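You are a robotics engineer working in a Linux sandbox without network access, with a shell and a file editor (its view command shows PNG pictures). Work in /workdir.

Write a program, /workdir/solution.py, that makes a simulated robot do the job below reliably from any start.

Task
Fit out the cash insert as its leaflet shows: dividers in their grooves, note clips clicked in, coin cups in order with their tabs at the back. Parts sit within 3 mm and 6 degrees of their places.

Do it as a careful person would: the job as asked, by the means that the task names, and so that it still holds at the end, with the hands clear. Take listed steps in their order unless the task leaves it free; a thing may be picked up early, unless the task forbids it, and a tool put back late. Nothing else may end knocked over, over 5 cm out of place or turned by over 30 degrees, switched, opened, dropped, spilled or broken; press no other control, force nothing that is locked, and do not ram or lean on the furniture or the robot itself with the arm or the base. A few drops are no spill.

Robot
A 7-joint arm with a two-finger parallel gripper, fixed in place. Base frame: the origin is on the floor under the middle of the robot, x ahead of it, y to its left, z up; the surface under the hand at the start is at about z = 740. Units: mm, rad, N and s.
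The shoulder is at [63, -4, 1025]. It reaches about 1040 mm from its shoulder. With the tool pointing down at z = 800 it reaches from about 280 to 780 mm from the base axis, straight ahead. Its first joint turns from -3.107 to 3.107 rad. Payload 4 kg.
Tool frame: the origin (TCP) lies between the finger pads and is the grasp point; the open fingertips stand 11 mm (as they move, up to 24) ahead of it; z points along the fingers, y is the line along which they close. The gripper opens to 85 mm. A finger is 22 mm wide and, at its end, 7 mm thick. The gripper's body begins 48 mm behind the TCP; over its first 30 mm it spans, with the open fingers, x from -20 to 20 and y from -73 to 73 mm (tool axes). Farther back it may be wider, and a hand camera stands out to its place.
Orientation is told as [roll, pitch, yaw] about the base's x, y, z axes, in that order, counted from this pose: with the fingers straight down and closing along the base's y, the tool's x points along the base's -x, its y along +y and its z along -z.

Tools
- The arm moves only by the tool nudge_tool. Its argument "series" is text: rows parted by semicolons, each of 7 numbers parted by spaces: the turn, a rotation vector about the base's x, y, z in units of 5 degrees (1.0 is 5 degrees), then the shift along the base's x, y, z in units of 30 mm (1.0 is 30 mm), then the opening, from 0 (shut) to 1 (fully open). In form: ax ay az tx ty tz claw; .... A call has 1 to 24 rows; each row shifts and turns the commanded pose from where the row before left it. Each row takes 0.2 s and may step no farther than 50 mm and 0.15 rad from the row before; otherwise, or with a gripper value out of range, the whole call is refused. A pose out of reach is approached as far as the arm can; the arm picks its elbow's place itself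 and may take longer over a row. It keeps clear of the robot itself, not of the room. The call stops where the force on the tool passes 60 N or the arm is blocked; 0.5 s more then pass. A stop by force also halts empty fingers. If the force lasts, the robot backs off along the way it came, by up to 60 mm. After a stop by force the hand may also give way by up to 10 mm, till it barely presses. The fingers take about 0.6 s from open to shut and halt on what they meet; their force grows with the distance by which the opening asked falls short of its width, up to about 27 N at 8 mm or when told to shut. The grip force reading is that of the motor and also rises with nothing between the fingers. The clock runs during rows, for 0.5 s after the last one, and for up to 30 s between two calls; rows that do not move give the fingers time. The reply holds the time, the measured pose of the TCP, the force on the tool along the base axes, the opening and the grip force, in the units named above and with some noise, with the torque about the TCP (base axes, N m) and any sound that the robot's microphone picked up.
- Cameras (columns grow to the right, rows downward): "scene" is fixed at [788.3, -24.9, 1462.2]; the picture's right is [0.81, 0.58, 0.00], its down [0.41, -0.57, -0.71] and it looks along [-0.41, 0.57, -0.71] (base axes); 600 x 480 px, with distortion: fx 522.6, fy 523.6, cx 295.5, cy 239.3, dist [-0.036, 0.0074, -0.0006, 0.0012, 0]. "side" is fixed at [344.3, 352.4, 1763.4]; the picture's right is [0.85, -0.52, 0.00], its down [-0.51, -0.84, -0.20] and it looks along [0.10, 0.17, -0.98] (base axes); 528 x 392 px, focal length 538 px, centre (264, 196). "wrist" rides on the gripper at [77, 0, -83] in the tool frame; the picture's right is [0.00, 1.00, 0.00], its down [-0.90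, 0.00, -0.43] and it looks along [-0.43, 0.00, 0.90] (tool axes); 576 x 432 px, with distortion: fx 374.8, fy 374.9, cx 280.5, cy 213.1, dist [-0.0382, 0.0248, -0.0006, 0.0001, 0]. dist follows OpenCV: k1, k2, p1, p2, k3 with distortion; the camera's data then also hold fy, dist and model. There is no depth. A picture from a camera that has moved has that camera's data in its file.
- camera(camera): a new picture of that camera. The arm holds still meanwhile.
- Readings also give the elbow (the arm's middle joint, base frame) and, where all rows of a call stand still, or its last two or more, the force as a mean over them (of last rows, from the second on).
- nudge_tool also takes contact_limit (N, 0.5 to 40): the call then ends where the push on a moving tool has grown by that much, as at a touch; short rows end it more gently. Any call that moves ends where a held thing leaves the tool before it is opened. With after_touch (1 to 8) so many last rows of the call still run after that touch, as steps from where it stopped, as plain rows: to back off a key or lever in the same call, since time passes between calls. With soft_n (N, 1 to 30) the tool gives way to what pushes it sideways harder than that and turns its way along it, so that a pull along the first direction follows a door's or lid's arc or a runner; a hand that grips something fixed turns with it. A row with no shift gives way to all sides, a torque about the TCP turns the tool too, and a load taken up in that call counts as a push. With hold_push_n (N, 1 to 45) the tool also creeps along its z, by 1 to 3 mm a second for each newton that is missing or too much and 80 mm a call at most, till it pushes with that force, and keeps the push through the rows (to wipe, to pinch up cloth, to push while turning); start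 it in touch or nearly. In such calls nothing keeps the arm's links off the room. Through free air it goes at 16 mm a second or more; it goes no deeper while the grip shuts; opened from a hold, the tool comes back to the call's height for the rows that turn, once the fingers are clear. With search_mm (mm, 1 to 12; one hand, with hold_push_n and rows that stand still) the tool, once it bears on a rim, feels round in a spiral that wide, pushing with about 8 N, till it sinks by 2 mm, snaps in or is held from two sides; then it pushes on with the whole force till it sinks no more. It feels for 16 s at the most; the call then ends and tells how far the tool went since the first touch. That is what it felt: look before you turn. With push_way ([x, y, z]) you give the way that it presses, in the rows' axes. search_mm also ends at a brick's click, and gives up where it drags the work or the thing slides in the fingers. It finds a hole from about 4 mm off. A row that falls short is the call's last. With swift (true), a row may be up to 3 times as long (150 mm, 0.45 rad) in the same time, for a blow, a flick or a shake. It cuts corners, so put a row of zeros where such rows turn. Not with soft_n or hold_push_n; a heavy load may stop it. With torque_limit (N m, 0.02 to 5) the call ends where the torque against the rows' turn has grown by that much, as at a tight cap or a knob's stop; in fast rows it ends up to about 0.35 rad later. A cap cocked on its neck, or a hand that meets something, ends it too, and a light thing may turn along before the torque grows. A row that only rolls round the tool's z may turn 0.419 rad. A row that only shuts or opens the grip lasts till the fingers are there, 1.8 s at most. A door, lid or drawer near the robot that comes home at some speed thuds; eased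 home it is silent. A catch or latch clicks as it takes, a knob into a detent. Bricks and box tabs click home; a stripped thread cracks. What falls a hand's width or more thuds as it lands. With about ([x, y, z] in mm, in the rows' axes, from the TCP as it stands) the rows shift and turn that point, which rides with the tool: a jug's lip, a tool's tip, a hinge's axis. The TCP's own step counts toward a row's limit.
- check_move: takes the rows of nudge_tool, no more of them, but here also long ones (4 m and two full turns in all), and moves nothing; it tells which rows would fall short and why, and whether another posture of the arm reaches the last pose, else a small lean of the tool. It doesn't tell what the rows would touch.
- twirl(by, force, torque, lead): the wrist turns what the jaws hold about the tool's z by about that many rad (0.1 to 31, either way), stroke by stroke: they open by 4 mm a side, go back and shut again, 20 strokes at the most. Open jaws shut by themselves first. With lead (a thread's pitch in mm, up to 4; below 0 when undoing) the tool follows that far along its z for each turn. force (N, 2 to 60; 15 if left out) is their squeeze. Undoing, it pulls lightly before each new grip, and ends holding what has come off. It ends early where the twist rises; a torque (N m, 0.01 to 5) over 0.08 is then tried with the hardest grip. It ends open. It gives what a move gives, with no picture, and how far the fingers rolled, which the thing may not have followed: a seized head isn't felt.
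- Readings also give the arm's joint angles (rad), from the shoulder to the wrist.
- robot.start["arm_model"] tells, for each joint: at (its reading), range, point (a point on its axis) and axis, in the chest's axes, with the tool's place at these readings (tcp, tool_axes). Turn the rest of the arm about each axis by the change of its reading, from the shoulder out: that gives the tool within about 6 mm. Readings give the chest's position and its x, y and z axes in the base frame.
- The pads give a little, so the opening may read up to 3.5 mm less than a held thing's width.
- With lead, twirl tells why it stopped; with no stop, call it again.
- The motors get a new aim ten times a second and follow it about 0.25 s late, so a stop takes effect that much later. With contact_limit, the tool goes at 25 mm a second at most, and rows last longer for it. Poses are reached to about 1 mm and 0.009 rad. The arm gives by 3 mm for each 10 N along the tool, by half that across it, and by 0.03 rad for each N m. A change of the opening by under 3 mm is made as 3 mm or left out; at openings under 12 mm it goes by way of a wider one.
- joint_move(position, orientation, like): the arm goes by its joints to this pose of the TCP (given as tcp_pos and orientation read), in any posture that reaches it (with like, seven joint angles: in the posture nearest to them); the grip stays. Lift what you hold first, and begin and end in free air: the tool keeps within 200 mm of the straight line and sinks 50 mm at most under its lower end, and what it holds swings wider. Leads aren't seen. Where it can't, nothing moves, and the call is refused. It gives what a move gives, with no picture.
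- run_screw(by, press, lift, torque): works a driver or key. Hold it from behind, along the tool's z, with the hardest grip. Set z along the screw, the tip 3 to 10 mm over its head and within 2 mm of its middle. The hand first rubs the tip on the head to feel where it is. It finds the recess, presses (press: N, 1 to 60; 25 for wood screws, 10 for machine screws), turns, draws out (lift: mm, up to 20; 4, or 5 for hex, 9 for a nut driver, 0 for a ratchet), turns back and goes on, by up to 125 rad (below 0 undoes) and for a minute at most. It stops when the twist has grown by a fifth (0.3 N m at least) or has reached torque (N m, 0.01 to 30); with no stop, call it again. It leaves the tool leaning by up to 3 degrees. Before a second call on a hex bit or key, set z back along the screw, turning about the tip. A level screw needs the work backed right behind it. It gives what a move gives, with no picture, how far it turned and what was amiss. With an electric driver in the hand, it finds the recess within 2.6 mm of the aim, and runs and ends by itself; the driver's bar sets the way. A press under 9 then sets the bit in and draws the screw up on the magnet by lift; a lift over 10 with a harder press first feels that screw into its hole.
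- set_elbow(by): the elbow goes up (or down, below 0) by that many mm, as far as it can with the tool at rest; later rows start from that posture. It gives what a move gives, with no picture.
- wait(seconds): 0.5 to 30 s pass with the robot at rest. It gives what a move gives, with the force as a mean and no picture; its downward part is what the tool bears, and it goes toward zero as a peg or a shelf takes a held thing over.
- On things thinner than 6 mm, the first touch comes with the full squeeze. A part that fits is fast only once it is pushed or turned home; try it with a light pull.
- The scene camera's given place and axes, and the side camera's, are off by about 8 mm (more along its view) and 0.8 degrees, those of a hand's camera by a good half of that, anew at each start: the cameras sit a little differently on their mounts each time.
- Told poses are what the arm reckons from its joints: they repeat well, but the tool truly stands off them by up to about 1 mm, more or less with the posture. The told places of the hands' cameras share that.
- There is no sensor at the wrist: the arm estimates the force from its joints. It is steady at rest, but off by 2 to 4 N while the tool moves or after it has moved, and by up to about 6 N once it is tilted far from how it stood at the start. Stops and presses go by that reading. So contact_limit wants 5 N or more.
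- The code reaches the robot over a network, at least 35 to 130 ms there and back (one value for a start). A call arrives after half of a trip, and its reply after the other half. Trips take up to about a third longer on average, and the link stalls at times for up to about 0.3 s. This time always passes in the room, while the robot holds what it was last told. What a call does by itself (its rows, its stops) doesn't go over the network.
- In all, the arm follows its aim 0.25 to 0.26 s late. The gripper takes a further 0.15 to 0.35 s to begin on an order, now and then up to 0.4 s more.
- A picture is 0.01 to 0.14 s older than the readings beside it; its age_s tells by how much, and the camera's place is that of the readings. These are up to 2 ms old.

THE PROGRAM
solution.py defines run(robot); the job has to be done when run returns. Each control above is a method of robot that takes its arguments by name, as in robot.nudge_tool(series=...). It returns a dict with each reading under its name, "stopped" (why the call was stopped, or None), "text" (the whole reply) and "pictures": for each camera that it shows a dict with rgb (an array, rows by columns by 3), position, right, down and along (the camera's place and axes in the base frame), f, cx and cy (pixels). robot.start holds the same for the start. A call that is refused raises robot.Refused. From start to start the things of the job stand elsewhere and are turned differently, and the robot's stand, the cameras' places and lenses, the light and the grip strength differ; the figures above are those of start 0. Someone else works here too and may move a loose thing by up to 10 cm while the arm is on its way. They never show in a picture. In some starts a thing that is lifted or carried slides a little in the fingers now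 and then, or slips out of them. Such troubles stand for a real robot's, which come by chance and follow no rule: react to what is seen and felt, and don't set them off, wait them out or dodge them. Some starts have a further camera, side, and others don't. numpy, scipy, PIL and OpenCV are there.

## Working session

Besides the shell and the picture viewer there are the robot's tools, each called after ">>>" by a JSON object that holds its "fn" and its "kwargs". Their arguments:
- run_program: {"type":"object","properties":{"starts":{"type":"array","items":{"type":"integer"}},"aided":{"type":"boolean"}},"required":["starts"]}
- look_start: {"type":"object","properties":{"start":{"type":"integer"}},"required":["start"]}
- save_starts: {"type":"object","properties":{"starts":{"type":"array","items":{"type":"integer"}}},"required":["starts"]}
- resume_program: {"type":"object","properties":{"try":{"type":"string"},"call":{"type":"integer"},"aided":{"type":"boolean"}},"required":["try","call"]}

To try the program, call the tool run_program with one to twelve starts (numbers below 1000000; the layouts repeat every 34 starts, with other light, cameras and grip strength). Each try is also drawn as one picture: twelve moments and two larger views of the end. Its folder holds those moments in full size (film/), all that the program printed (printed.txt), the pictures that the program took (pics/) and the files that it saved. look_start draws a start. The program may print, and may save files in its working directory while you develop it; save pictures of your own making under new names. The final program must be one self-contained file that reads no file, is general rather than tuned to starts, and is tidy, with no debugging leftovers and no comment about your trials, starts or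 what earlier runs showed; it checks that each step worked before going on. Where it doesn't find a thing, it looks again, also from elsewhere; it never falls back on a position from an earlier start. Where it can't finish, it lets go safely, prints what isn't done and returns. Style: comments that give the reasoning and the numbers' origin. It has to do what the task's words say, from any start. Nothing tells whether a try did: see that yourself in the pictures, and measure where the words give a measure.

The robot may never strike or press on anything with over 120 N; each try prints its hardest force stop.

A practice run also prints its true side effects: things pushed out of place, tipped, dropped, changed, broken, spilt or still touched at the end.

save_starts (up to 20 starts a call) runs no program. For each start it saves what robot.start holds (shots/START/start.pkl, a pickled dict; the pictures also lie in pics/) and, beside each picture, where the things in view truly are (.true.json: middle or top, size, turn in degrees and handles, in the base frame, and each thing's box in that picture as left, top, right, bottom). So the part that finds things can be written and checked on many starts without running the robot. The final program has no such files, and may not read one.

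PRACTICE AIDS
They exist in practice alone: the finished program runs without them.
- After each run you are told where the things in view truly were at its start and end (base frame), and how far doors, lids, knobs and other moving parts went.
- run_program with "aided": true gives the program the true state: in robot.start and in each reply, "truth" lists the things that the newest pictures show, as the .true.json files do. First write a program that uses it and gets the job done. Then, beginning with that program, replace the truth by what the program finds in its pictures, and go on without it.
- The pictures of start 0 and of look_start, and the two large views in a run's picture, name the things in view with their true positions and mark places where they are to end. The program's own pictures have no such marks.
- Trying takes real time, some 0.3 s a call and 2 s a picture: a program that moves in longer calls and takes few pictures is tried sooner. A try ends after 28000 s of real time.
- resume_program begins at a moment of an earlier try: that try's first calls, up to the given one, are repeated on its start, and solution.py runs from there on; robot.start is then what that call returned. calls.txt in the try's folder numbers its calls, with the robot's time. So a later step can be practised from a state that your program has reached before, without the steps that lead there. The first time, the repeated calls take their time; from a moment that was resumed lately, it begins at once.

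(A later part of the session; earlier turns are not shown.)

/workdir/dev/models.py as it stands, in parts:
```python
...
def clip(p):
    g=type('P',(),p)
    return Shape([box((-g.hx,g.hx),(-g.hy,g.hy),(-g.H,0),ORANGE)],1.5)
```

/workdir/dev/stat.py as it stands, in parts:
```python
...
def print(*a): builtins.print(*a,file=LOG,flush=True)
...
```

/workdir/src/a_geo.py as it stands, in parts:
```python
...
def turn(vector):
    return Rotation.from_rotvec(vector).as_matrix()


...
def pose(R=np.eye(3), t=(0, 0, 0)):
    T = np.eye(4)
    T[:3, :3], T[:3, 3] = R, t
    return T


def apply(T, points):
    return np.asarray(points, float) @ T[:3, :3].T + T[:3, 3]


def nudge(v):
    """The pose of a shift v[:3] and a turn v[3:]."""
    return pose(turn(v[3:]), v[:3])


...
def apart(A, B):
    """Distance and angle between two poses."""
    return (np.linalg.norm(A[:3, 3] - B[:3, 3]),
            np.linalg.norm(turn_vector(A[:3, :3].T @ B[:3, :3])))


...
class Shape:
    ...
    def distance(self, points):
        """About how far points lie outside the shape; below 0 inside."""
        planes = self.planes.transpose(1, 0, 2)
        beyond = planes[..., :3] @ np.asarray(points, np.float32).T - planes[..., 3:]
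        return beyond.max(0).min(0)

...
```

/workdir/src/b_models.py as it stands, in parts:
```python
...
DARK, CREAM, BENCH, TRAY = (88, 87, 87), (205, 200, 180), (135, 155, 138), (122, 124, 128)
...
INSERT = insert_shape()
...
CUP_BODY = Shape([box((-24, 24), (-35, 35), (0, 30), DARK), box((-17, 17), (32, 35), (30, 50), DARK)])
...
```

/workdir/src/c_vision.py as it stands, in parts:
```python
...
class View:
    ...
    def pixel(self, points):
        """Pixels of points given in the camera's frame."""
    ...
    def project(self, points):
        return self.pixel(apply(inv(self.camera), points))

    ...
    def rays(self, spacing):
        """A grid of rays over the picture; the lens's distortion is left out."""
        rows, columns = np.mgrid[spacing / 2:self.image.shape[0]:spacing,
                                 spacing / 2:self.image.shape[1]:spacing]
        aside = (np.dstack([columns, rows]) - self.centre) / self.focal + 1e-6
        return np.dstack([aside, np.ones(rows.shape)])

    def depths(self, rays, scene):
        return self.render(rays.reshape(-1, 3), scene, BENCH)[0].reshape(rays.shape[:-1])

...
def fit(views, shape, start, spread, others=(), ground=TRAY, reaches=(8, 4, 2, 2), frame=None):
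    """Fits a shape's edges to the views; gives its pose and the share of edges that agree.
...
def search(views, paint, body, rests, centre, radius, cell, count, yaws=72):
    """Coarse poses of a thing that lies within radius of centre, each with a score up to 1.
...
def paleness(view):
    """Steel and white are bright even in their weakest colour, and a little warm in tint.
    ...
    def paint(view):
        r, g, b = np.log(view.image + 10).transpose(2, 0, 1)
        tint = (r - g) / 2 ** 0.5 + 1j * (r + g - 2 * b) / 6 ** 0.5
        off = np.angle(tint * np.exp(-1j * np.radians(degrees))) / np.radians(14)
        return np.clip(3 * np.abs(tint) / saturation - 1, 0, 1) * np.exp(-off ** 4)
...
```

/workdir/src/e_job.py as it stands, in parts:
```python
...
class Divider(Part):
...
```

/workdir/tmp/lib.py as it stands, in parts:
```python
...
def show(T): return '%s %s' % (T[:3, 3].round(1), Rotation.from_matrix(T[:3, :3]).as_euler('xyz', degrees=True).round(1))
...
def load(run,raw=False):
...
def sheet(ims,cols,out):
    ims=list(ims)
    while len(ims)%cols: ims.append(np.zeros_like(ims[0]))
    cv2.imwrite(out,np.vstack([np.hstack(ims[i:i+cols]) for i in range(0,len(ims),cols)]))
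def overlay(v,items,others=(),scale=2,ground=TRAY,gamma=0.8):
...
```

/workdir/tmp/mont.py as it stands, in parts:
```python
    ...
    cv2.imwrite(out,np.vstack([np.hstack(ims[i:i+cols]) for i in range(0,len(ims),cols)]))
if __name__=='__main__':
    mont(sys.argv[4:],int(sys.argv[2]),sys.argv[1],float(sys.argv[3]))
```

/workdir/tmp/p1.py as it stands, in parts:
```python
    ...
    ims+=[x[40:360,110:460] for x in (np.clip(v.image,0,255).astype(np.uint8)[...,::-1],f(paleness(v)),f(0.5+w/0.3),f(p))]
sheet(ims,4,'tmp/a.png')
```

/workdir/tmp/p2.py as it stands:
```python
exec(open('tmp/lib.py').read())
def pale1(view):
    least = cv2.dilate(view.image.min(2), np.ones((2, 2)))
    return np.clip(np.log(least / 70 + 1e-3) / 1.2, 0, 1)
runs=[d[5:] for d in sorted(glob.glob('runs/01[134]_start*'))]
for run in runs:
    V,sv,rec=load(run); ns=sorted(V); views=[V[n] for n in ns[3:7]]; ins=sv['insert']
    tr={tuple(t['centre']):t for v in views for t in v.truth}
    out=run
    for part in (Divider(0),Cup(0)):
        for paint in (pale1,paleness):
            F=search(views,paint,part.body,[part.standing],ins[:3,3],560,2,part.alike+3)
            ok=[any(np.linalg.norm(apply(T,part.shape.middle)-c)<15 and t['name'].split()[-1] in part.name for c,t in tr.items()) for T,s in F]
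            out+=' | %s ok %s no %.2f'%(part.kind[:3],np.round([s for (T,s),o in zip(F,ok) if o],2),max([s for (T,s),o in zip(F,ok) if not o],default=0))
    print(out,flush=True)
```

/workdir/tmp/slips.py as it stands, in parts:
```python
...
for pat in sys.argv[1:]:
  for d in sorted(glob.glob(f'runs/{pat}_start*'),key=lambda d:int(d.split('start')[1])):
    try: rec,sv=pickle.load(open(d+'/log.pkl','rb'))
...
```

```bash
cd /workdir && ls runs/*/log.pkl | tr '\n' ' '; df -h /workdir | tail -1; sed -i "s#runs/01\[134\]_start\*#runs/01[2345]_start*#" tmp/p2.py; time python3 tmp/p2.py
```

```text
runs/005_start0/log.pkl runs/006_start0/log.pkl runs/008_start0/log.pkl runs/012_start0/log.pkl runs/012_start6/log.pkl runs/013_start1/log.pkl runs/013_start10/log.pkl runs/013_start16/log.pkl runs/013_start2/log.pkl runs/013_start22/log.pkl runs/013_start28/log.pkl runs/014_start0/log.pkl runs/014_start1/log.pkl runs/014_start10/log.pkl runs/014_start12/log.pkl runs/014_start5/log.pkl runs/014_start6/log.pkl runs/014_start7/log.pkl runs/014_start9/log.pkl runs/015_start1/log.pkl runs/015_start16/log.pkl runs/015_start22/log.pkl runs/015_start3/log.pkl runs/015_start4/log.pkl runs/015_start8/log.pkl /dev/vda        252G  4.5G   77G   6% /
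012_start0 | div ok [0.53 0.5 ] no 0.54 | div ok [0.7  0.63 0.6 ] no 0.67 | whi ok [0.54] no 0.29 | whi ok [0.55] no 0.25
012_start6 | div ok [0.53 0.52 0.51] no 0.50 | div ok [0.68 0.68 0.67] no 0.74 | whi ok [0.53] no 0.24 | whi ok [0.59] no 0.31
013_start1 | div ok [0.51 0.5 ] no 0.50 | div ok [] no 0.70 | whi ok [0.59] no 0.26 | whi ok [0.61] no 0.28
013_start10 | div ok [0.54 0.5  0.46] no 0.51 | div ok [0.64 0.6  0.58] no 0.74 | whi ok [0.57] no 0.26 | whi ok [0.6] no 0.24
013_start16 | div ok [0.46 0.46 0.44] no 0.44 | div ok [0.49 0.47 0.46] no 0.51 | whi ok [0.33] no 0.22 | whi ok [0.36] no 0.21
013_start2 | div ok [0.51 0.5 ] no 0.48 | div ok [0.58 0.58] no 0.68 | whi ok [0.51] no 0.27 | whi ok [0.49] no 0.25
013_start22 | div ok [0.56 0.55 0.52] no 0.53 | div ok [0.6 0.6 0.6] no 0.51 | whi ok [0.36] no 0.28 | whi ok [0.41] no 0.22
013_start28 | div ok [0.46] no 0.51 | div ok [0.65] no 0.74 | whi ok [0.34] no 0.24 | whi ok [0.48] no 0.28
014_start0 | div ok [0.55 0.55 0.53] no 0.51 | div ok [0.76 0.71 0.68] no 0.76 | whi ok [0.55] no 0.33 | whi ok [0.56] no 0.28
014_start1 | div ok [0.53 0.51] no 0.50 | div ok [] no 0.72 | whi ok [0.59] no 0.25 | whi ok [0.6] no 0.27
014_start10 | div ok [0.54 0.5 ] no 0.55 | div ok [0.65 0.62 0.62] no 0.73 | whi ok [0.56] no 0.27 | whi ok [0.6] no 0.26
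014_start12 | div ok [0.56 0.52] no 0.54 | div ok [0.68 0.65 0.64] no 0.66 | whi ok [0.58] no 0.26 | whi ok [0.61] no 0.30
014_start5 | div ok [0.57 0.53 0.52] no 0.51 | div ok [0.51] no 0.76 | whi ok [0.54] no 0.27 | whi ok [0.56] no 0.27
014_start6 | div ok [0.57 0.54 0.54] no 0.51 | div ok [0.68 0.67 0.67] no 0.76 | whi ok [0.56] no 0.27 | whi ok [0.59] no 0.32
014_start7 | div ok [0.5  0.48 0.48] no 0.46 | div ok [0.57 0.57 0.55] no 0.53 | whi ok [0.51] no 0.22 | whi ok [0.53] no 0.27
014_start9 | div ok [0.51 0.49 0.48] no 0.46 | div ok [0.54 0.54] no 0.66 | whi ok [0.54] no 0.24 | whi ok [0.56] no 0.28
015_start1 | div ok [0.51 0.5 ] no 0.49 | div ok [] no 0.71 | whi ok [0.59] no 0.27 | whi ok [0.6] no 0.30
015_start16 | div ok [0.45 0.45 0.44] no 0.43 | div ok [0.49 0.47 0.46] no 0.49 | whi ok [0.34] no 0.22 | whi ok [0.36] no 0.20
015_start22 | div ok [0.53 0.53 0.51] no 0.54 | div ok [0.59 0.59 0.58] no 0.51 | whi ok [0.36] no 0.28 | whi ok [0.41] no 0.22
015_start3 | div ok [0.49 0.47] no 0.46 | div ok [0.56 0.54] no 0.66 | whi ok [0.46] no 0.21 | whi ok [0.46] no 0.29
015_start4 | div ok [0.55 0.55 0.52] no 0.53 | div ok [0.65] no 0.77 | whi ok [0.6] no 0.27 | whi ok [0.62] no 0.27
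015_start8 | div ok [0.55 0.55 0.53] no 0.52 | div ok [0.71 0.68 0.66] no 0.57 | whi ok [0.49] no 0.28 | whi ok [0.48] no 0.28
real	2m8.786s
user	2m7.711s
sys	0m1.673s
```

```bash
cd /workdir && cat > tmp/p3.py <<'E'
exec(open('tmp/lib.py').read())
ims=[]
for run in ('014_start1','014_start5'):
    V,sv,rec=load(run); ns=sorted(V); views=[V[n] for n in ns[3:7]]; ins=sv['insert']
    part=Divider(0)
    F=search(views,paleness,part.body,[part.standing],ins[:3,3],560,2,10)
    for T,s in F: print(run,show(inv(ins)@T),round(s,2))
    for v in views[2:]:
        im=np.clip(v.image,0,255).astype(np.uint8)[...,::-1].copy()
        for k,(T,s) in enumerate(F):
            p=v.project(apply(T,[(0,-45,50),(0,45,50)])).astype(int); cv2.line(im,tuple(p[0]),tuple(p[1]),(0,0,255),1); cv2.putText(im,str(k),tuple(p[0]),0,0.5,(255,0,0),2)
        ims.append(im)
    ims.append(cv2.cvtColor((paleness(views[3])*255).astype(np.uint8),cv2.COLOR_GRAY2BGR))
sheet(ims,3,'tmp/a.png')
E
python3 tmp/p3.py
```

```text
014_start1 [206.8 254.8   4. ] [ 0.  -0.  91.8] 0.72
014_start1 [ -30.8 -121.5    4. ] [ 0.  -0.  91.8] 0.62
014_start1 [159.9 253.1   4. ] [ 0.  -0.  91.8] 0.58
014_start1 [  91.2 -117.     4. ] [ 0.  -0.  91.8] 0.53
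014_start1 [ -76.2 -121.8    4. ] [ 0.  -0.  91.8] 0.49
014_start1 [ 265.5 -167.7    4. ] [ 0.  -0.  86.8] 0.48
014_start1 [232.  121.7   4. ] [ -0.   -0.  176.8] 0.48
014_start1 [281.9 128.8   4. ] [ -0.   -0.  176.8] 0.47
014_start1 [126.2 308.8   4. ] [  -0.    -0.  -153.2] 0.47
014_start1 [-68.7 241.8   4. ] [ 0.  -0.  91.8] 0.46
014_start5 [ -25.3 -120.9    4. ] [-0.  -0.  89.1] 0.76
014_start5 [153.5 269.2   4. ] [-0.   0.  94.1] 0.68
014_start5 [107.  264.4   4. ] [-0.   0.  99.1] 0.61
014_start5 [ -70.6 -121.4    4. ] [-0.  -0.  89.1] 0.6
014_start5 [ 62.1 258.3   4. ] [-0.   0.  99.1] 0.52
014_start5 [232.9 131.7   4. ] [ -0.    0.  179.1] 0.51
014_start5 [  34.2 -119.5    4. ] [-0.   0.  94.1] 0.5
014_start5 [  92.1 -116.7    4. ] [-0.  -0.  89.1] 0.5
014_start5 [163.5 326.6   4. ] [   0.     0.  -155.9] 0.49
014_start5 [280.9 135.2   4. ] [ -0.    0.  179.1] 0.45
```

View /workdir/tmp/a.png

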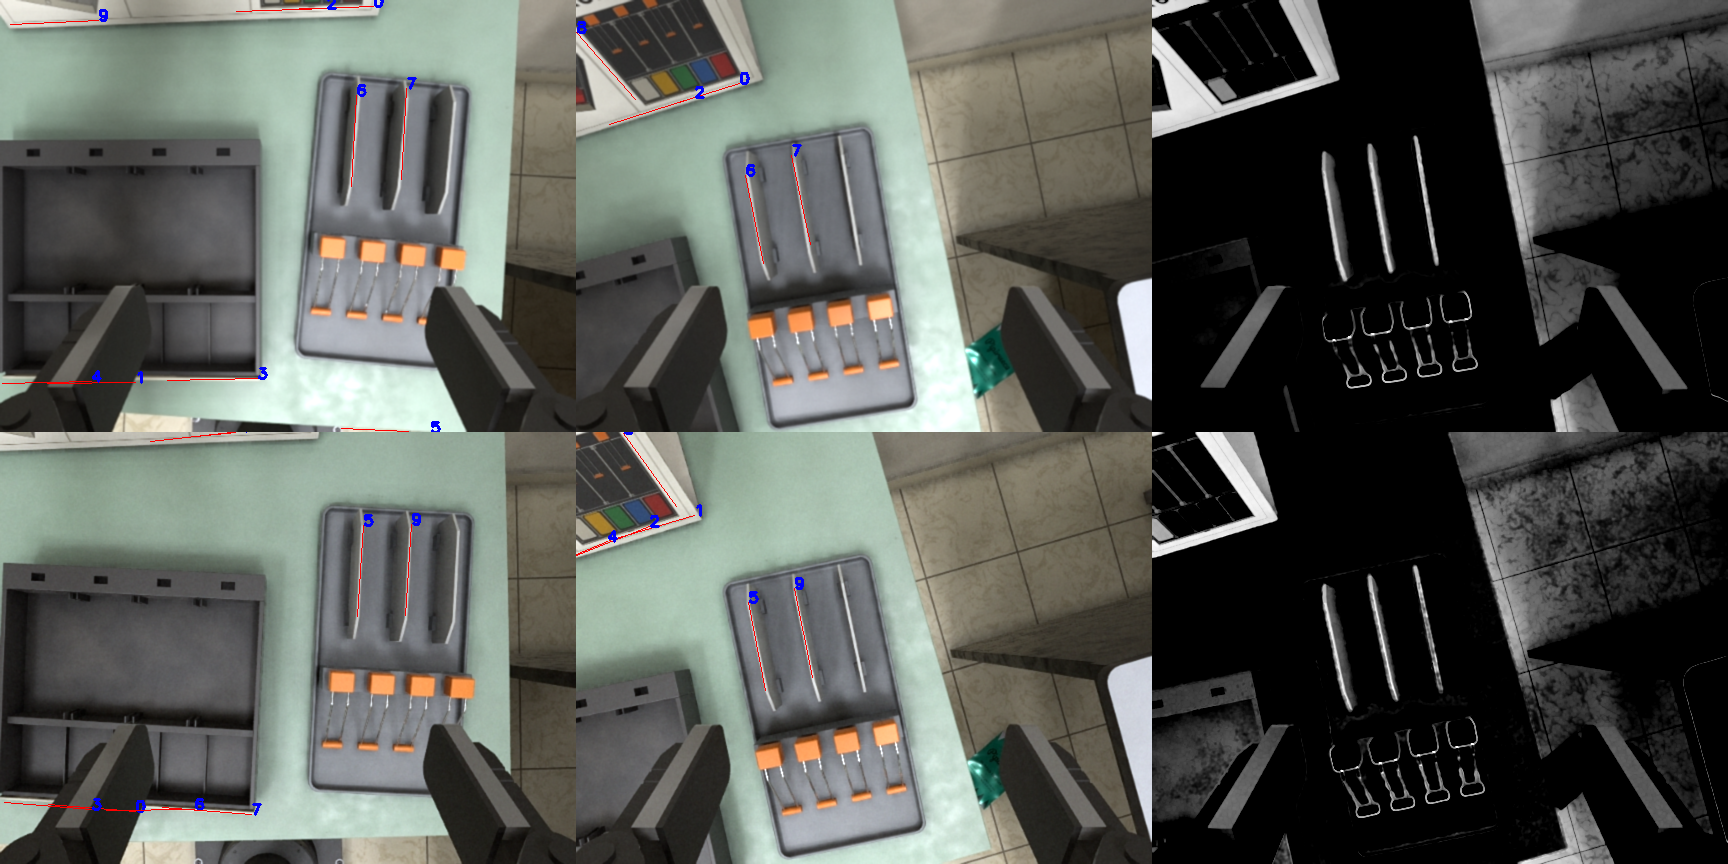

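```bash
cd /workdir && cat > tmp/r1.py <<'E'
exec(open('tmp/lib.py').read())
PARTS={p.name:p for p in [kind(n) for kind,c in ((Divider,3),(Clip,4),(Cup,5)) for n in range(c)]}
def carve(views, paint, scene, corner, size, cell):
    voxels = corner + cell * np.indices(size).reshape(3, -1).T
    seen = []
    for view in views:
        Q = apply(inv(view.camera), voxels)
        at = view.pixel(Q).reshape(size[0], -1, 2).astype(np.float32)
        picture = cv2.dilate(paint(view).astype(np.float32), np.ones((2, 2)))
        depth = cv2.resize(np.minimum(view.depths(view.rays(3), scene), 1e4), picture.shape[::-1], interpolation=cv2.INTER_NEAREST)
        value, free = (cv2.remap(m, at, None, cv2.INTER_NEAREST).ravel() for m in (picture, depth))
        seen.append(np.where(Q[:, 2] < free + 2, value, np.nan))
    return (np.nan_to_num(np.fmin.reduce(seen)) * np.isfinite(seen).mean(0) ** 0.5).reshape(size)

def tumble(views, paint, shape, scene, centre, radius, count, cell=2.5, SHELL=0.5):
    from scipy.ndimage import gaussian_filter
    rng = np.random.default_rng(0)
    size = (int(2 * radius / cell),) * 2 + (48,)
    corner = centre - (radius, radius, 3)
    volume = carve(views, paint, scene, corner, size, cell)
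    volume = np.pad(volume[1:-1, 1:-1, 1:-1], 1)
    points = shape.points[rng.permutation(len(shape.points))[:80]] - shape.middle
    cloud = rng.uniform(shape.low - 9, shape.high + 9, (20000, 3)); d = shape.distance(cloud)
    shell = cloud[(d > 5) & (d < 9)][:60] - shape.middle
    probe = (np.vstack([points, shell]) / cell).astype(np.float32); weight = np.r_[np.full(len(points), 1 / len(points)), np.full(len(shell), -SHELL / len(shell))].astype(np.float32)
    def score(field, R, t):
        at = np.rint(R.astype(np.float32) @ probe.T + t[..., None].astype(np.float32)).astype(np.int32)
        return field.ravel()[np.ravel_multi_index(at.transpose(1, 0, 2), size, mode='clip')] @ weight
    N = 40000
    R = Rotation.random(N, rng).as_matrix()
    p = volume.ravel() ** 2 + 1e-9
    t = np.transpose(np.unravel_index(rng.choice(p.size, N, p=p / p.sum()), size)) - np.einsum('nij,nj->ni', R, probe[rng.integers(len(points), size=N)])
    reach = np.linalg.norm(points, axis=1).mean() / cell
    for blur, keep in ((2.5, 1000), (1.2, 500), (0.5, 250)):
        field = gaussian_filter(volume, blur)
        s = score(field, R, t); i = np.argsort(-s)[:keep]; R, t, s = R[i], t[i], s[i]
        for _ in range(100):
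            step = blur * rng.normal(size=(keep, 6)) * rng.random((keep, 1))
            R2, t2 = R @ turn(step[:, 3:] * 2 / reach), t + step[:, :3]
            s2 = score(field, R2, t2); b = s2 > s
            R[b], t[b], s[b] = R2[b], t2[b], s2[b]
    found = []
    for i in np.argsort(-s):
        T = pose(R[i], corner + cell * t[i])
        if all(np.less((10, 0.3), apart(T, F)).any() for F, _ in found): found.append((T, s[i]))
        if len(found) == count: break
    return [(T @ pose(t=-shape.middle), s) for T, s in found]

def samples(pat='015'):
    for d in sorted(glob.glob(f'runs/{pat}_start*')):
        V,sv,rec=load(d[5:]); ns=sorted(V)
        for h in sv.get('fell',[]):
            k=ns.index(h['n']); yield d.split('start')[1],h,[V[n] for n in ns[k-1:k+2]]
def tilt(T): return np.degrees(np.arccos(np.clip(T[2,2],-1,1)))
if __name__=='__main__':
  ims=[]
  for st,h,views in samples():
    if sys.argv[1] not in h['part'] or h['truth']['tilt']<4: continue
    part=PARTS[h['part']]; ins=h['insert']; scene=[(INSERT,ins)]+[(PARTS[n].shape,ins@PARTS[n].slot) for n in h['fixed']]
    c=np.array(h['truth']['centre']); t0=time.time()
    F=tumble(views,part.paint,part.shape,scene,np.r_[c[:2]+(20,-20),ins[2,3]],130,12); t1=time.time()
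    out=[]
    for T,s in F:
        T2,sh=fit(views,part.shape,T,(3,3,3,.1,.1,.1),scene,TRAY,(8,4,2,2),frame=T@pose(t=part.shape.middle))
        out.append((sh,s,T2,np.linalg.norm(apply(T2,part.shape.middle)-c),tilt(T2)))
    out.sort(key=lambda o:-o[0]-o[1])
    print(st,h['n'],h['part'],'tilt',h['truth']['tilt'],'%.1f %.1fs'%(t1-t0,time.time()-t1),' | '.join('%.2f %.2f d%.0f t%.0f'%(o[0],o[1],o[3],o[4]) for o in out[:4]),flush=True)
    im=overlay(views[1],[(part.shape,out[0][2])],scene); u=(2*views[1].project(c)).astype(int); im=cv2.getRectSubPix(im,(400,400),(float(u[0]),float(u[1])))
    cv2.putText(im,f"{st}#{h['n']}",(3,15),0,0.5,(0,0,255),2); ims.append(im)
  sheet(ims,4,'tmp/a.png')
E
python3 tmp/r1.py clip; cp tmp/a.png tmp/b.png; python3 tmp/r1.py cup
```

```text
1 166 note clip 3 tilt 55 0.7 0.3s 0.34 0.80 d55 t100 | 0.28 0.75 d61 t90 | 0.27 0.75 d50 t90 | 0.27 0.73 d52 t89
3 236 note clip 2 tilt 90 0.5 0.3s 0.37 0.63 d112 t131 | 0.12 0.65 d112 t123 | 0.16 0.58 d106 t154 | 0.15 0.58 d109 t115
3 259 note clip 3 tilt 60 0.5 0.4s 0.38 0.61 d2 t116 | 0.29 0.66 d3 t124 | 0.30 0.64 d3 t138 | 0.24 0.69 d16 t65
3 284 note clip 4 tilt 53 0.5 0.4s 0.60 0.71 d2 t53 | 0.33 0.82 d48 t127 | 0.33 0.77 d2 t109 | 0.32 0.74 d3 t73
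4 196 note clip 2 tilt 22 0.5 0.4s 0.24 0.85 d92 t108 | 0.30 0.77 d91 t155 | 0.25 0.79 d90 t108 | 0.24 0.80 d92 t124
8 132 note clip 2 tilt 23 0.5 0.3s 0.26 0.61 d155 t70 | 0.21 0.59 d14 t71 | 0.21 0.58 d16 t119 | 0.21 0.55 d14 t93
8 155 note clip 3 tilt 10 0.5 0.4s 0.16 0.63 d45 t53 | 0.18 0.62 d50 t61 | 0.22 0.57 d43 t121 | 0.20 0.58 d42 t70
8 178 note clip 4 tilt 16 0.5 0.4s 0.39 0.66 d1 t35 | 0.34 0.60 d80 t46 | 0.35 0.58 d80 t37 | 0.21 0.62 d79 t57
1 214 white coin cup tilt 24 0.6 0.6s 0.17 0.40 d135 t47 | 0.13 0.43 d149 t53 | 0.11 0.42 d144 t143 | 0.14 0.39 d27 t31
4 385 red coin cup tilt 68 0.6 1.1s 0.36 0.53 d20 t110 | 0.21 0.68 d11 t103 | 0.20 0.63 d2 t91 | 0.24 0.56 d5 t58
8 242 yellow coin cup tilt 21 0.6 0.8s 0.34 0.69 d7 t6 | 0.36 0.54 d22 t162 | 0.31 0.56 d23 t174 | 0.30 0.56 d16 t171
8 265 green coin cup tilt 21 0.6 0.9s 0.60 0.59 d1 t21 | 0.22 0.52 d16 t114 | 0.20 0.54 d18 t77 | 0.20 0.53 d9 t64
8 288 blue coin cup tilt 19 0.6 0.7s 0.19 0.60 d7 t97 | 0.20 0.52 d19 t75 | 0.18 0.51 d15 t90 | 0.14 0.54 d9 t93
8 311 red coin cup tilt 10 0.6 0.9s 0.26 0.63 d19 t89 | 0.18 0.67 d34 t72 | 0.20 0.64 d30 t77 | 0.18 0.59 d36 t90
```

```bash
cd /workdir && python3 - <<'E'
s=open('tmp/r1.py').read()
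a=s.index('def carve'); b=s.index('def samples')
new='''from scipy.ndimage import gaussian_filter
def carve(view, paint, scene, corner, size, cell):
    Q = apply(inv(view.camera), corner + cell * np.indices(size).reshape(3, -1).T)
    at = view.pixel(Q).reshape(size[0], -1, 2).astype(np.float32)
    picture = np.minimum(GAIN * paint(view), 1).astype(np.float32)
    depth = cv2.resize(np.minimum(view.depths(view.rays(3), scene), 1e4), picture.shape[::-1], interpolation=cv2.INTER_NEAREST)
    value, free = (cv2.remap(m, at, None, cv2.INTER_NEAREST).ravel() for m in (picture, depth))
    return np.where(Q[:, 2] < free + 2, value, 0.3 * (free > 0)).reshape(size).astype(np.float32)
GAIN=2.5
def faces(shape):
    P=shape.points; off=np.einsum('sfk,pk->psf',shape.planes[...,:3],P)-shape.planes[...,3]
    solid=np.abs(off.max(2)).argmin(1); out=[]
    for p,s in enumerate(solid):
        n=np.unique(shape.planes[s][np.abs(off[p,s])<1e-2][:,:3].round(4),axis=0); out.append(n[[0,-1]])
    return np.array(out)
def tumble(views, paint, shape, scene, centre, radius, count, cell=2.0):
    rng = np.random.default_rng(0)
    size = (int(2 * radius / cell),) * 2 + (60,)
    corner = centre - (radius, radius, 9)
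    volumes = np.array([carve(view, paint, scene, corner, size, cell) for view in views])
    i = np.linspace(0, len(shape.points) - 1, 150).astype(int)
    points, normals = (shape.points[i] - shape.middle) / cell, faces(shape)[i]
    out = normals.sum(1); out /= np.linalg.norm(out, axis=1)[:, None]
    cameras = (np.array([view.camera[:3, 3] for view in views]) - corner) / cell
    def score(fields, gap, R, t):
        at = R.astype(np.float32) @ np.vstack([points - gap * out, points + gap * out]).T.astype(np.float32) + (t[..., None] + 0.5).astype(np.float32)
        index = np.ravel_multi_index(at.astype(np.int32).transpose(1, 0, 2), size, mode='clip').reshape(len(t), 2, -1)
        total = 0
        for field, camera in zip(fields, cameras):
            look = np.einsum('nij,ni->nj', R, camera - t).astype(np.float32)
            outline = (look @ normals[:, 0].T) * (look @ normals[:, 1].T) < 0
            value = field.ravel()[index]
            total += ((value[:, 0] - value[:, 1]) * outline).sum(1) / outline.sum(1)
        return total / len(views)
    N = 30000
    R = Rotation.random(N, rng).as_matrix()
    p = volumes.min(0).ravel().astype(float) ** 4 + 1e-9
    t = np.transpose(np.unravel_index(rng.choice(p.size, N, p=p / p.sum()), size)) - np.einsum('nij,nj->ni', R, points[rng.integers(len(points), size=N)] * rng.random((N,1))**0.3)
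    reach = np.linalg.norm(points, axis=1).mean()
    for blur, keep in ((2.5, 1500), (1.4, 500), (0.7, 200)):
        fields = gaussian_filter(volumes, (0, blur, blur, blur))
        s = score(fields, 1.2*blur, R, t); i = np.argsort(-s)[:keep]; R, t, s = R[i], t[i], s[i]
        for _ in range(100):
            step = blur * rng.normal(size=(keep, 6)) * rng.random((keep, 1))
            R2, t2 = R @ turn(step[:, 3:] * 2 / reach), t + step[:, :3]
            s2 = score(fields, 1.2*blur, R2, t2); b = s2 > s
            R[b], t[b], s[b] = R2[b], t2[b], s2[b]
    found = []
    for i in np.argsort(-s):
        T = pose(R[i], corner + cell * t[i])
        if all(np.less((10, 0.3), apart(T, F)).any() for F, _ in found): found.append((T, s[i]))
        if len(found) == count: break
    return [(T @ pose(t=-shape.middle), s) for T, s in found]

'''
s=s[:a]+new+s[b:]
s=s.replace("F=tumble(views,part.paint,part.shape,","F=tumble(views,part.paint,CUP_BODY if 'cup' in part.name else part.shape,")
open('tmp/r1.py','w').write(s)
E
python3 tmp/r1.py clip; cp tmp/a.png tmp/b.png; python3 tmp/r1.py cup; cp tmp/a.png tmp/c.png; python3 tmp/r1.py div
```

```text
1 166 note clip 3 tilt 55 2.0 0.5s 0.61 0.68 d83 t4 | 0.64 0.60 d1 t57 | 0.33 0.60 d83 t129 | 0.39 0.55 d1 t120
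3 236 note clip 2 tilt 90 1.8 0.4s 0.65 0.66 d111 t4 | 0.58 0.52 d111 t5 | 0.46 0.58 d1 t92 | 0.38 0.57 d112 t131
3 259 note clip 3 tilt 60 1.8 0.4s 0.65 0.60 d1 t61 | 0.66 0.54 d1 t62 | 0.39 0.56 d2 t117 | 0.38 0.44 d88 t89
3 284 note clip 4 tilt 53 1.7 0.4s 0.68 0.64 d2 t53 | 0.60 0.58 d2 t53 | 0.51 0.61 d2 t55 | 0.45 0.57 d2 t178
4 196 note clip 2 tilt 22 1.8 0.4s 0.63 0.56 d1 t22 | 0.63 0.53 d74 t4 | 0.61 0.52 d102 t4 | 0.62 0.50 d0 t23
8 132 note clip 2 tilt 23 1.6 0.5s 0.44 0.55 d3 t21 | 0.39 0.55 d5 t159 | 0.41 0.52 d1 t27 | 0.40 0.53 d3 t150
8 155 note clip 3 tilt 10 1.6 0.4s 0.70 0.65 d1 t10 | 0.64 0.68 d57 t4 | 0.40 0.61 d56 t130 | 0.36 0.54 d3 t121
8 178 note clip 4 tilt 16 1.6 0.4s 0.63 0.68 d1 t18 | 0.67 0.60 d1 t15 | 0.51 0.60 d1 t143 | 0.50 0.57 d1 t145
1 214 white coin cup tilt 24 1.7 0.7s 0.43 0.33 d17 t149 | 0.34 0.37 d10 t153 | 0.33 0.37 d9 t153 | 0.29 0.34 d10 t43
4 385 red coin cup tilt 68 1.8 1.2s 0.46 0.53 d0 t69 | 0.38 0.47 d0 t68 | 0.41 0.43 d20 t113 | 0.34 0.47 d20 t114
8 242 yellow coin cup tilt 21 1.7 0.8s 0.39 0.44 d3 t18 | 0.32 0.47 d2 t23 | 0.38 0.40 d14 t138 | 0.34 0.44 d14 t166
8 265 green coin cup tilt 21 1.9 1.1s 0.61 0.52 d1 t21 | 0.56 0.43 d1 t21 | 0.45 0.51 d1 t20 | 0.37 0.50 d19 t162
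8 288 blue coin cup tilt 19 1.8 0.8s 0.57 0.47 d1 t19 | 0.58 0.45 d1 t19 | 0.47 0.49 d1 t19 | 0.39 0.48 d20 t159
8 311 red coin cup tilt 10 1.8 1.1s 0.57 0.47 d0 t11 | 0.43 0.48 d1 t11 | 0.35 0.48 d15 t173 | 0.33 0.45 d18 t172
1 37 divider 1 tilt 90 1.9 0.4s 0.82 0.61 d1 t90 | 0.82 0.60 d1 t90 | 0.57 0.45 d1 t89 | 0.55 0.45 d1 t89
3 35 divider 1 tilt 84 1.7 0.6s 0.83 0.50 d1 t82 | 0.83 0.50 d1 t82 | 0.54 0.39 d3 t90 | 0.48 0.42 d6 t68
3 81 divider 2 tilt 95 1.6 0.5s 0.84 0.42 d1 t96 | 0.84 0.41 d1 t96 | 0.80 0.30 d1 t96 | 0.66 0.34 d1 t95
4 35 divider 1 tilt 115 1.6 0.5s 0.71 0.48 d1 t116 | 0.70 0.46 d1 t116 | 0.48 0.39 d6 t49 | 0.48 0.38 d6 t49
8 86 divider 3 tilt 91 1.6 0.6s 0.84 0.56 d1 t90 | 0.82 0.56 d2 t90 | 0.75 0.36 d1 t90 | 0.66 0.36 d4 t91
```

```bash
cd /workdir && cat > tmp/r2.py <<'E'
__name__='x'; exec(open('tmp/r1.py').read())
ims=[]
for st,h,views in samples():
    if 'white' in h['part']:
        c=np.array(h['truth']['centre'])
        for v in views:
            u=v.project(c); f=lambda im:cv2.resize(cv2.getRectSubPix(im,(200,200),(float(u[0]),float(u[1]))),None,fx=1.4,fy=1.4)
            ims+=[f(np.clip(v.image,0,255).astype(np.uint8)[...,::-1].copy()),f(cv2.cvtColor((np.minimum(2.5*paleness(v),1)*255).astype(np.uint8),cv2.COLOR_GRAY2BGR))]
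sheet(ims,6,'tmp/a.png')
E
python3 tmp/r2.py
```

```text
(no output)
```

View /workdir/tmp/a.png

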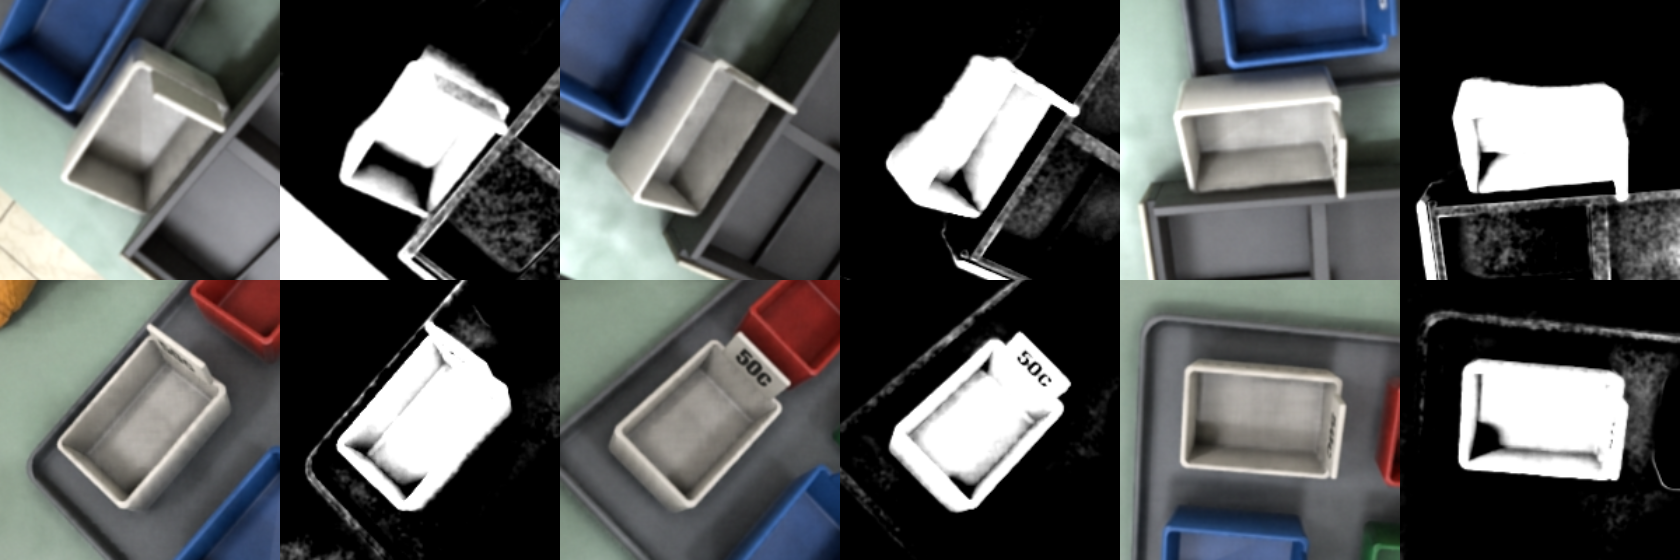

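```bash
cd /workdir && python3 - <<'E'
s=open('tmp/r1.py').read()
a=s.index("    F=tumble(views"); b=s.index("    print(st,h['n']")
new='''    F=tumble(views,part.paint,CUP_BODY if 'cup' in part.name else part.shape,scene,np.r_[c[:2]+(20,-20),ins[2,3]],130,30); t1=time.time()
    out=[]; rng=np.random.default_rng(1)
    def tryfit(T,s):
        T2,sh=fit(views,part.shape,T,(3,3,3,.1,.1,.1),scene,TRAY,(8,4,2,2),frame=T@pose(t=part.shape.middle))
        out.append((sh,s,T2,np.linalg.norm(apply(T2,part.shape.middle)-c),tilt(T2)))
    for T,s in F: tryfit(T,s)
    for r in range(2):
        out.sort(key=lambda o:-o[0]-o[1]); M=pose(t=part.shape.middle)
        for o in out[:8]: tryfit(o[2]@M@nudge(rng.normal(size=6)*(1.5,1.5,1.5,.06,.06,.06))@inv(M),o[1])
    out.sort(key=lambda o:-o[0]-o[1]); u=[]
    for o in out:
        if all(apart(o[2],q[2])[1]>0.2 or apart(o[2],q[2])[0]>8 for q in u): u.append(o)
    out=u
'''
s=s[:a]+new+s[b:]
s=s.replace(" or h['truth']['tilt']<4"," or h['truth']['tilt']<int(sys.argv[2])")
open('tmp/r1.py','w').write(s)
E
python3 tmp/r1.py cup 0;  python3 tmp/r1.py clip 4; cp tmp/a.png tmp/b.png
```

```text
1 214 white coin cup tilt 24 1.7 2.6s 0.60 0.30 d25 t121 | 0.58 0.31 d1 t25 | 0.59 0.30 d25 t121 | 0.48 0.33 d15 t155
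1 239 yellow coin cup tilt 0 1.6 2.3s 0.65 0.45 d1 t0 | 0.51 0.40 d1 t0 | 0.36 0.46 d6 t19 | 0.35 0.46 d12 t136
1 316 red coin cup tilt 0 1.7 2.7s 0.59 0.46 d1 t1 | 0.50 0.43 d1 t1 | 0.40 0.46 d17 t169 | 0.36 0.46 d14 t130
3 307 white coin cup tilt 0 1.8 2.2s 0.68 0.39 d1 t0 | 0.52 0.41 d16 t166 | 0.53 0.38 d19 t175 | 0.52 0.37 d3 t2
3 384 blue coin cup tilt 0 1.8 3.4s 0.61 0.48 d1 t1 | 0.44 0.45 d1 t1 | 0.42 0.45 d20 t179 | 0.41 0.44 d21 t178
3 407 red coin cup tilt 0 1.7 2.6s 0.71 0.48 d0 t1 | 0.58 0.41 d0 t1 | 0.39 0.45 d14 t174 | 0.37 0.46 d11 t129
4 385 red coin cup tilt 68 1.5 3.2s 0.48 0.53 d0 t68 | 0.38 0.47 d0 t68 | 0.42 0.43 d20 t113 | 0.34 0.47 d20 t113
8 242 yellow coin cup tilt 21 1.6 2.7s 0.60 0.44 d1 t21 | 0.44 0.47 d1 t22 | 0.44 0.40 d14 t138 | 0.34 0.44 d14 t166
8 265 green coin cup tilt 21 1.8 2.5s 0.61 0.52 d1 t21 | 0.45 0.51 d1 t21 | 0.40 0.48 d19 t160 | 0.37 0.50 d19 t162
8 288 blue coin cup tilt 19 1.7 2.2s 0.59 0.47 d1 t19 | 0.47 0.49 d1 t19 | 0.39 0.48 d20 t159 | 0.36 0.48 d21 t171
8 311 red coin cup tilt 10 1.7 2.8s 0.57 0.47 d0 t12 | 0.44 0.48 d0 t12 | 0.36 0.48 d16 t170 | 0.35 0.45 d18 t173
1 166 note clip 3 tilt 55 1.8 1.5s 0.61 0.68 d83 t4 | 0.64 0.60 d1 t57 | 0.36 0.60 d83 t129 | 0.39 0.55 d1 t120
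3 236 note clip 2 tilt 90 1.7 1.3s 0.66 0.66 d111 t4 | 0.46 0.58 d1 t91 | 0.39 0.57 d112 t132 | 0.55 0.39 d154 t5
3 259 note clip 3 tilt 60 1.7 1.5s 0.67 0.60 d1 t62 | 0.43 0.56 d3 t116 | 0.41 0.44 d88 t92 | 0.44 0.39 d30 t117
3 284 note clip 4 tilt 53 1.6 1.5s 0.68 0.64 d2 t53 | 0.52 0.61 d2 t55 | 0.45 0.57 d2 t178 | 0.42 0.56 d2 t59
4 196 note clip 2 tilt 22 1.7 1.6s 0.64 0.56 d1 t21 | 0.65 0.53 d74 t4 | 0.63 0.52 d102 t4 | 0.40 0.57 d73 t128
8 132 note clip 2 tilt 23 1.7 1.7s 0.52 0.55 d0 t23 | 0.58 0.41 d174 t175 | 0.40 0.55 d4 t160 | 0.42 0.53 d3 t150
8 155 note clip 3 tilt 10 1.8 1.4s 0.70 0.65 d1 t10 | 0.64 0.68 d57 t4 | 0.49 0.54 d1 t122 | 0.40 0.61 d56 t130
8 178 note clip 4 tilt 16 1.7 1.5s 0.66 0.68 d1 t16 | 0.52 0.60 d1 t144 | 0.50 0.57 d1 t145 | 0.42 0.56 d2 t27
```

```bash
cd /workdir && cat > tmp/r3.py <<'E'
__name__='x'; exec(open('tmp/r1.py').read())
ims=[]
for st,h,views in samples():
    if (st,h['n']) in (('3',236),('3',259)):
        part=PARTS[h['part']]; ins=h['insert']; scene=[(INSERT,ins)]; c=np.array(h['truth']['centre'])
        F=tumble(views,part.paint,part.shape,scene,np.r_[c[:2],ins[2,3]],70,8)
        T=max((fit(views,part.shape,T,(3,3,3,.1,.1,.1),scene,TRAY,(8,4,2,2),frame=T@pose(t=part.shape.middle)) for T,s in F),key=lambda f:f[1])[0]
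        for v in views:
            k=4; im=cv2.resize(np.clip(v.image,0,255).astype(np.uint8)[...,::-1],None,fx=k,fy=k,interpolation=cv2.INTER_CUBIC)
            for x in (-6,6):
              for z,col in ((0,(255,0,0)),(5,(0,255,0)),(10,(0,0,255))):
                for y in (-9.8,-15,-20):
                    p=(v.project(apply(T,(x,y,z)))+.5)*k-.5; cv2.circle(im,tuple(p.astype(int)),2,col,-1)
            u=v.project(apply(T,(0,-25,0)))*k; ims.append(cv2.getRectSubPix(im,(500,400),(float(u[0]),float(u[1]))))
sheet(ims,3,'tmp/a.png')
E
python3 tmp/r3.py
```

```text
(no output)
```

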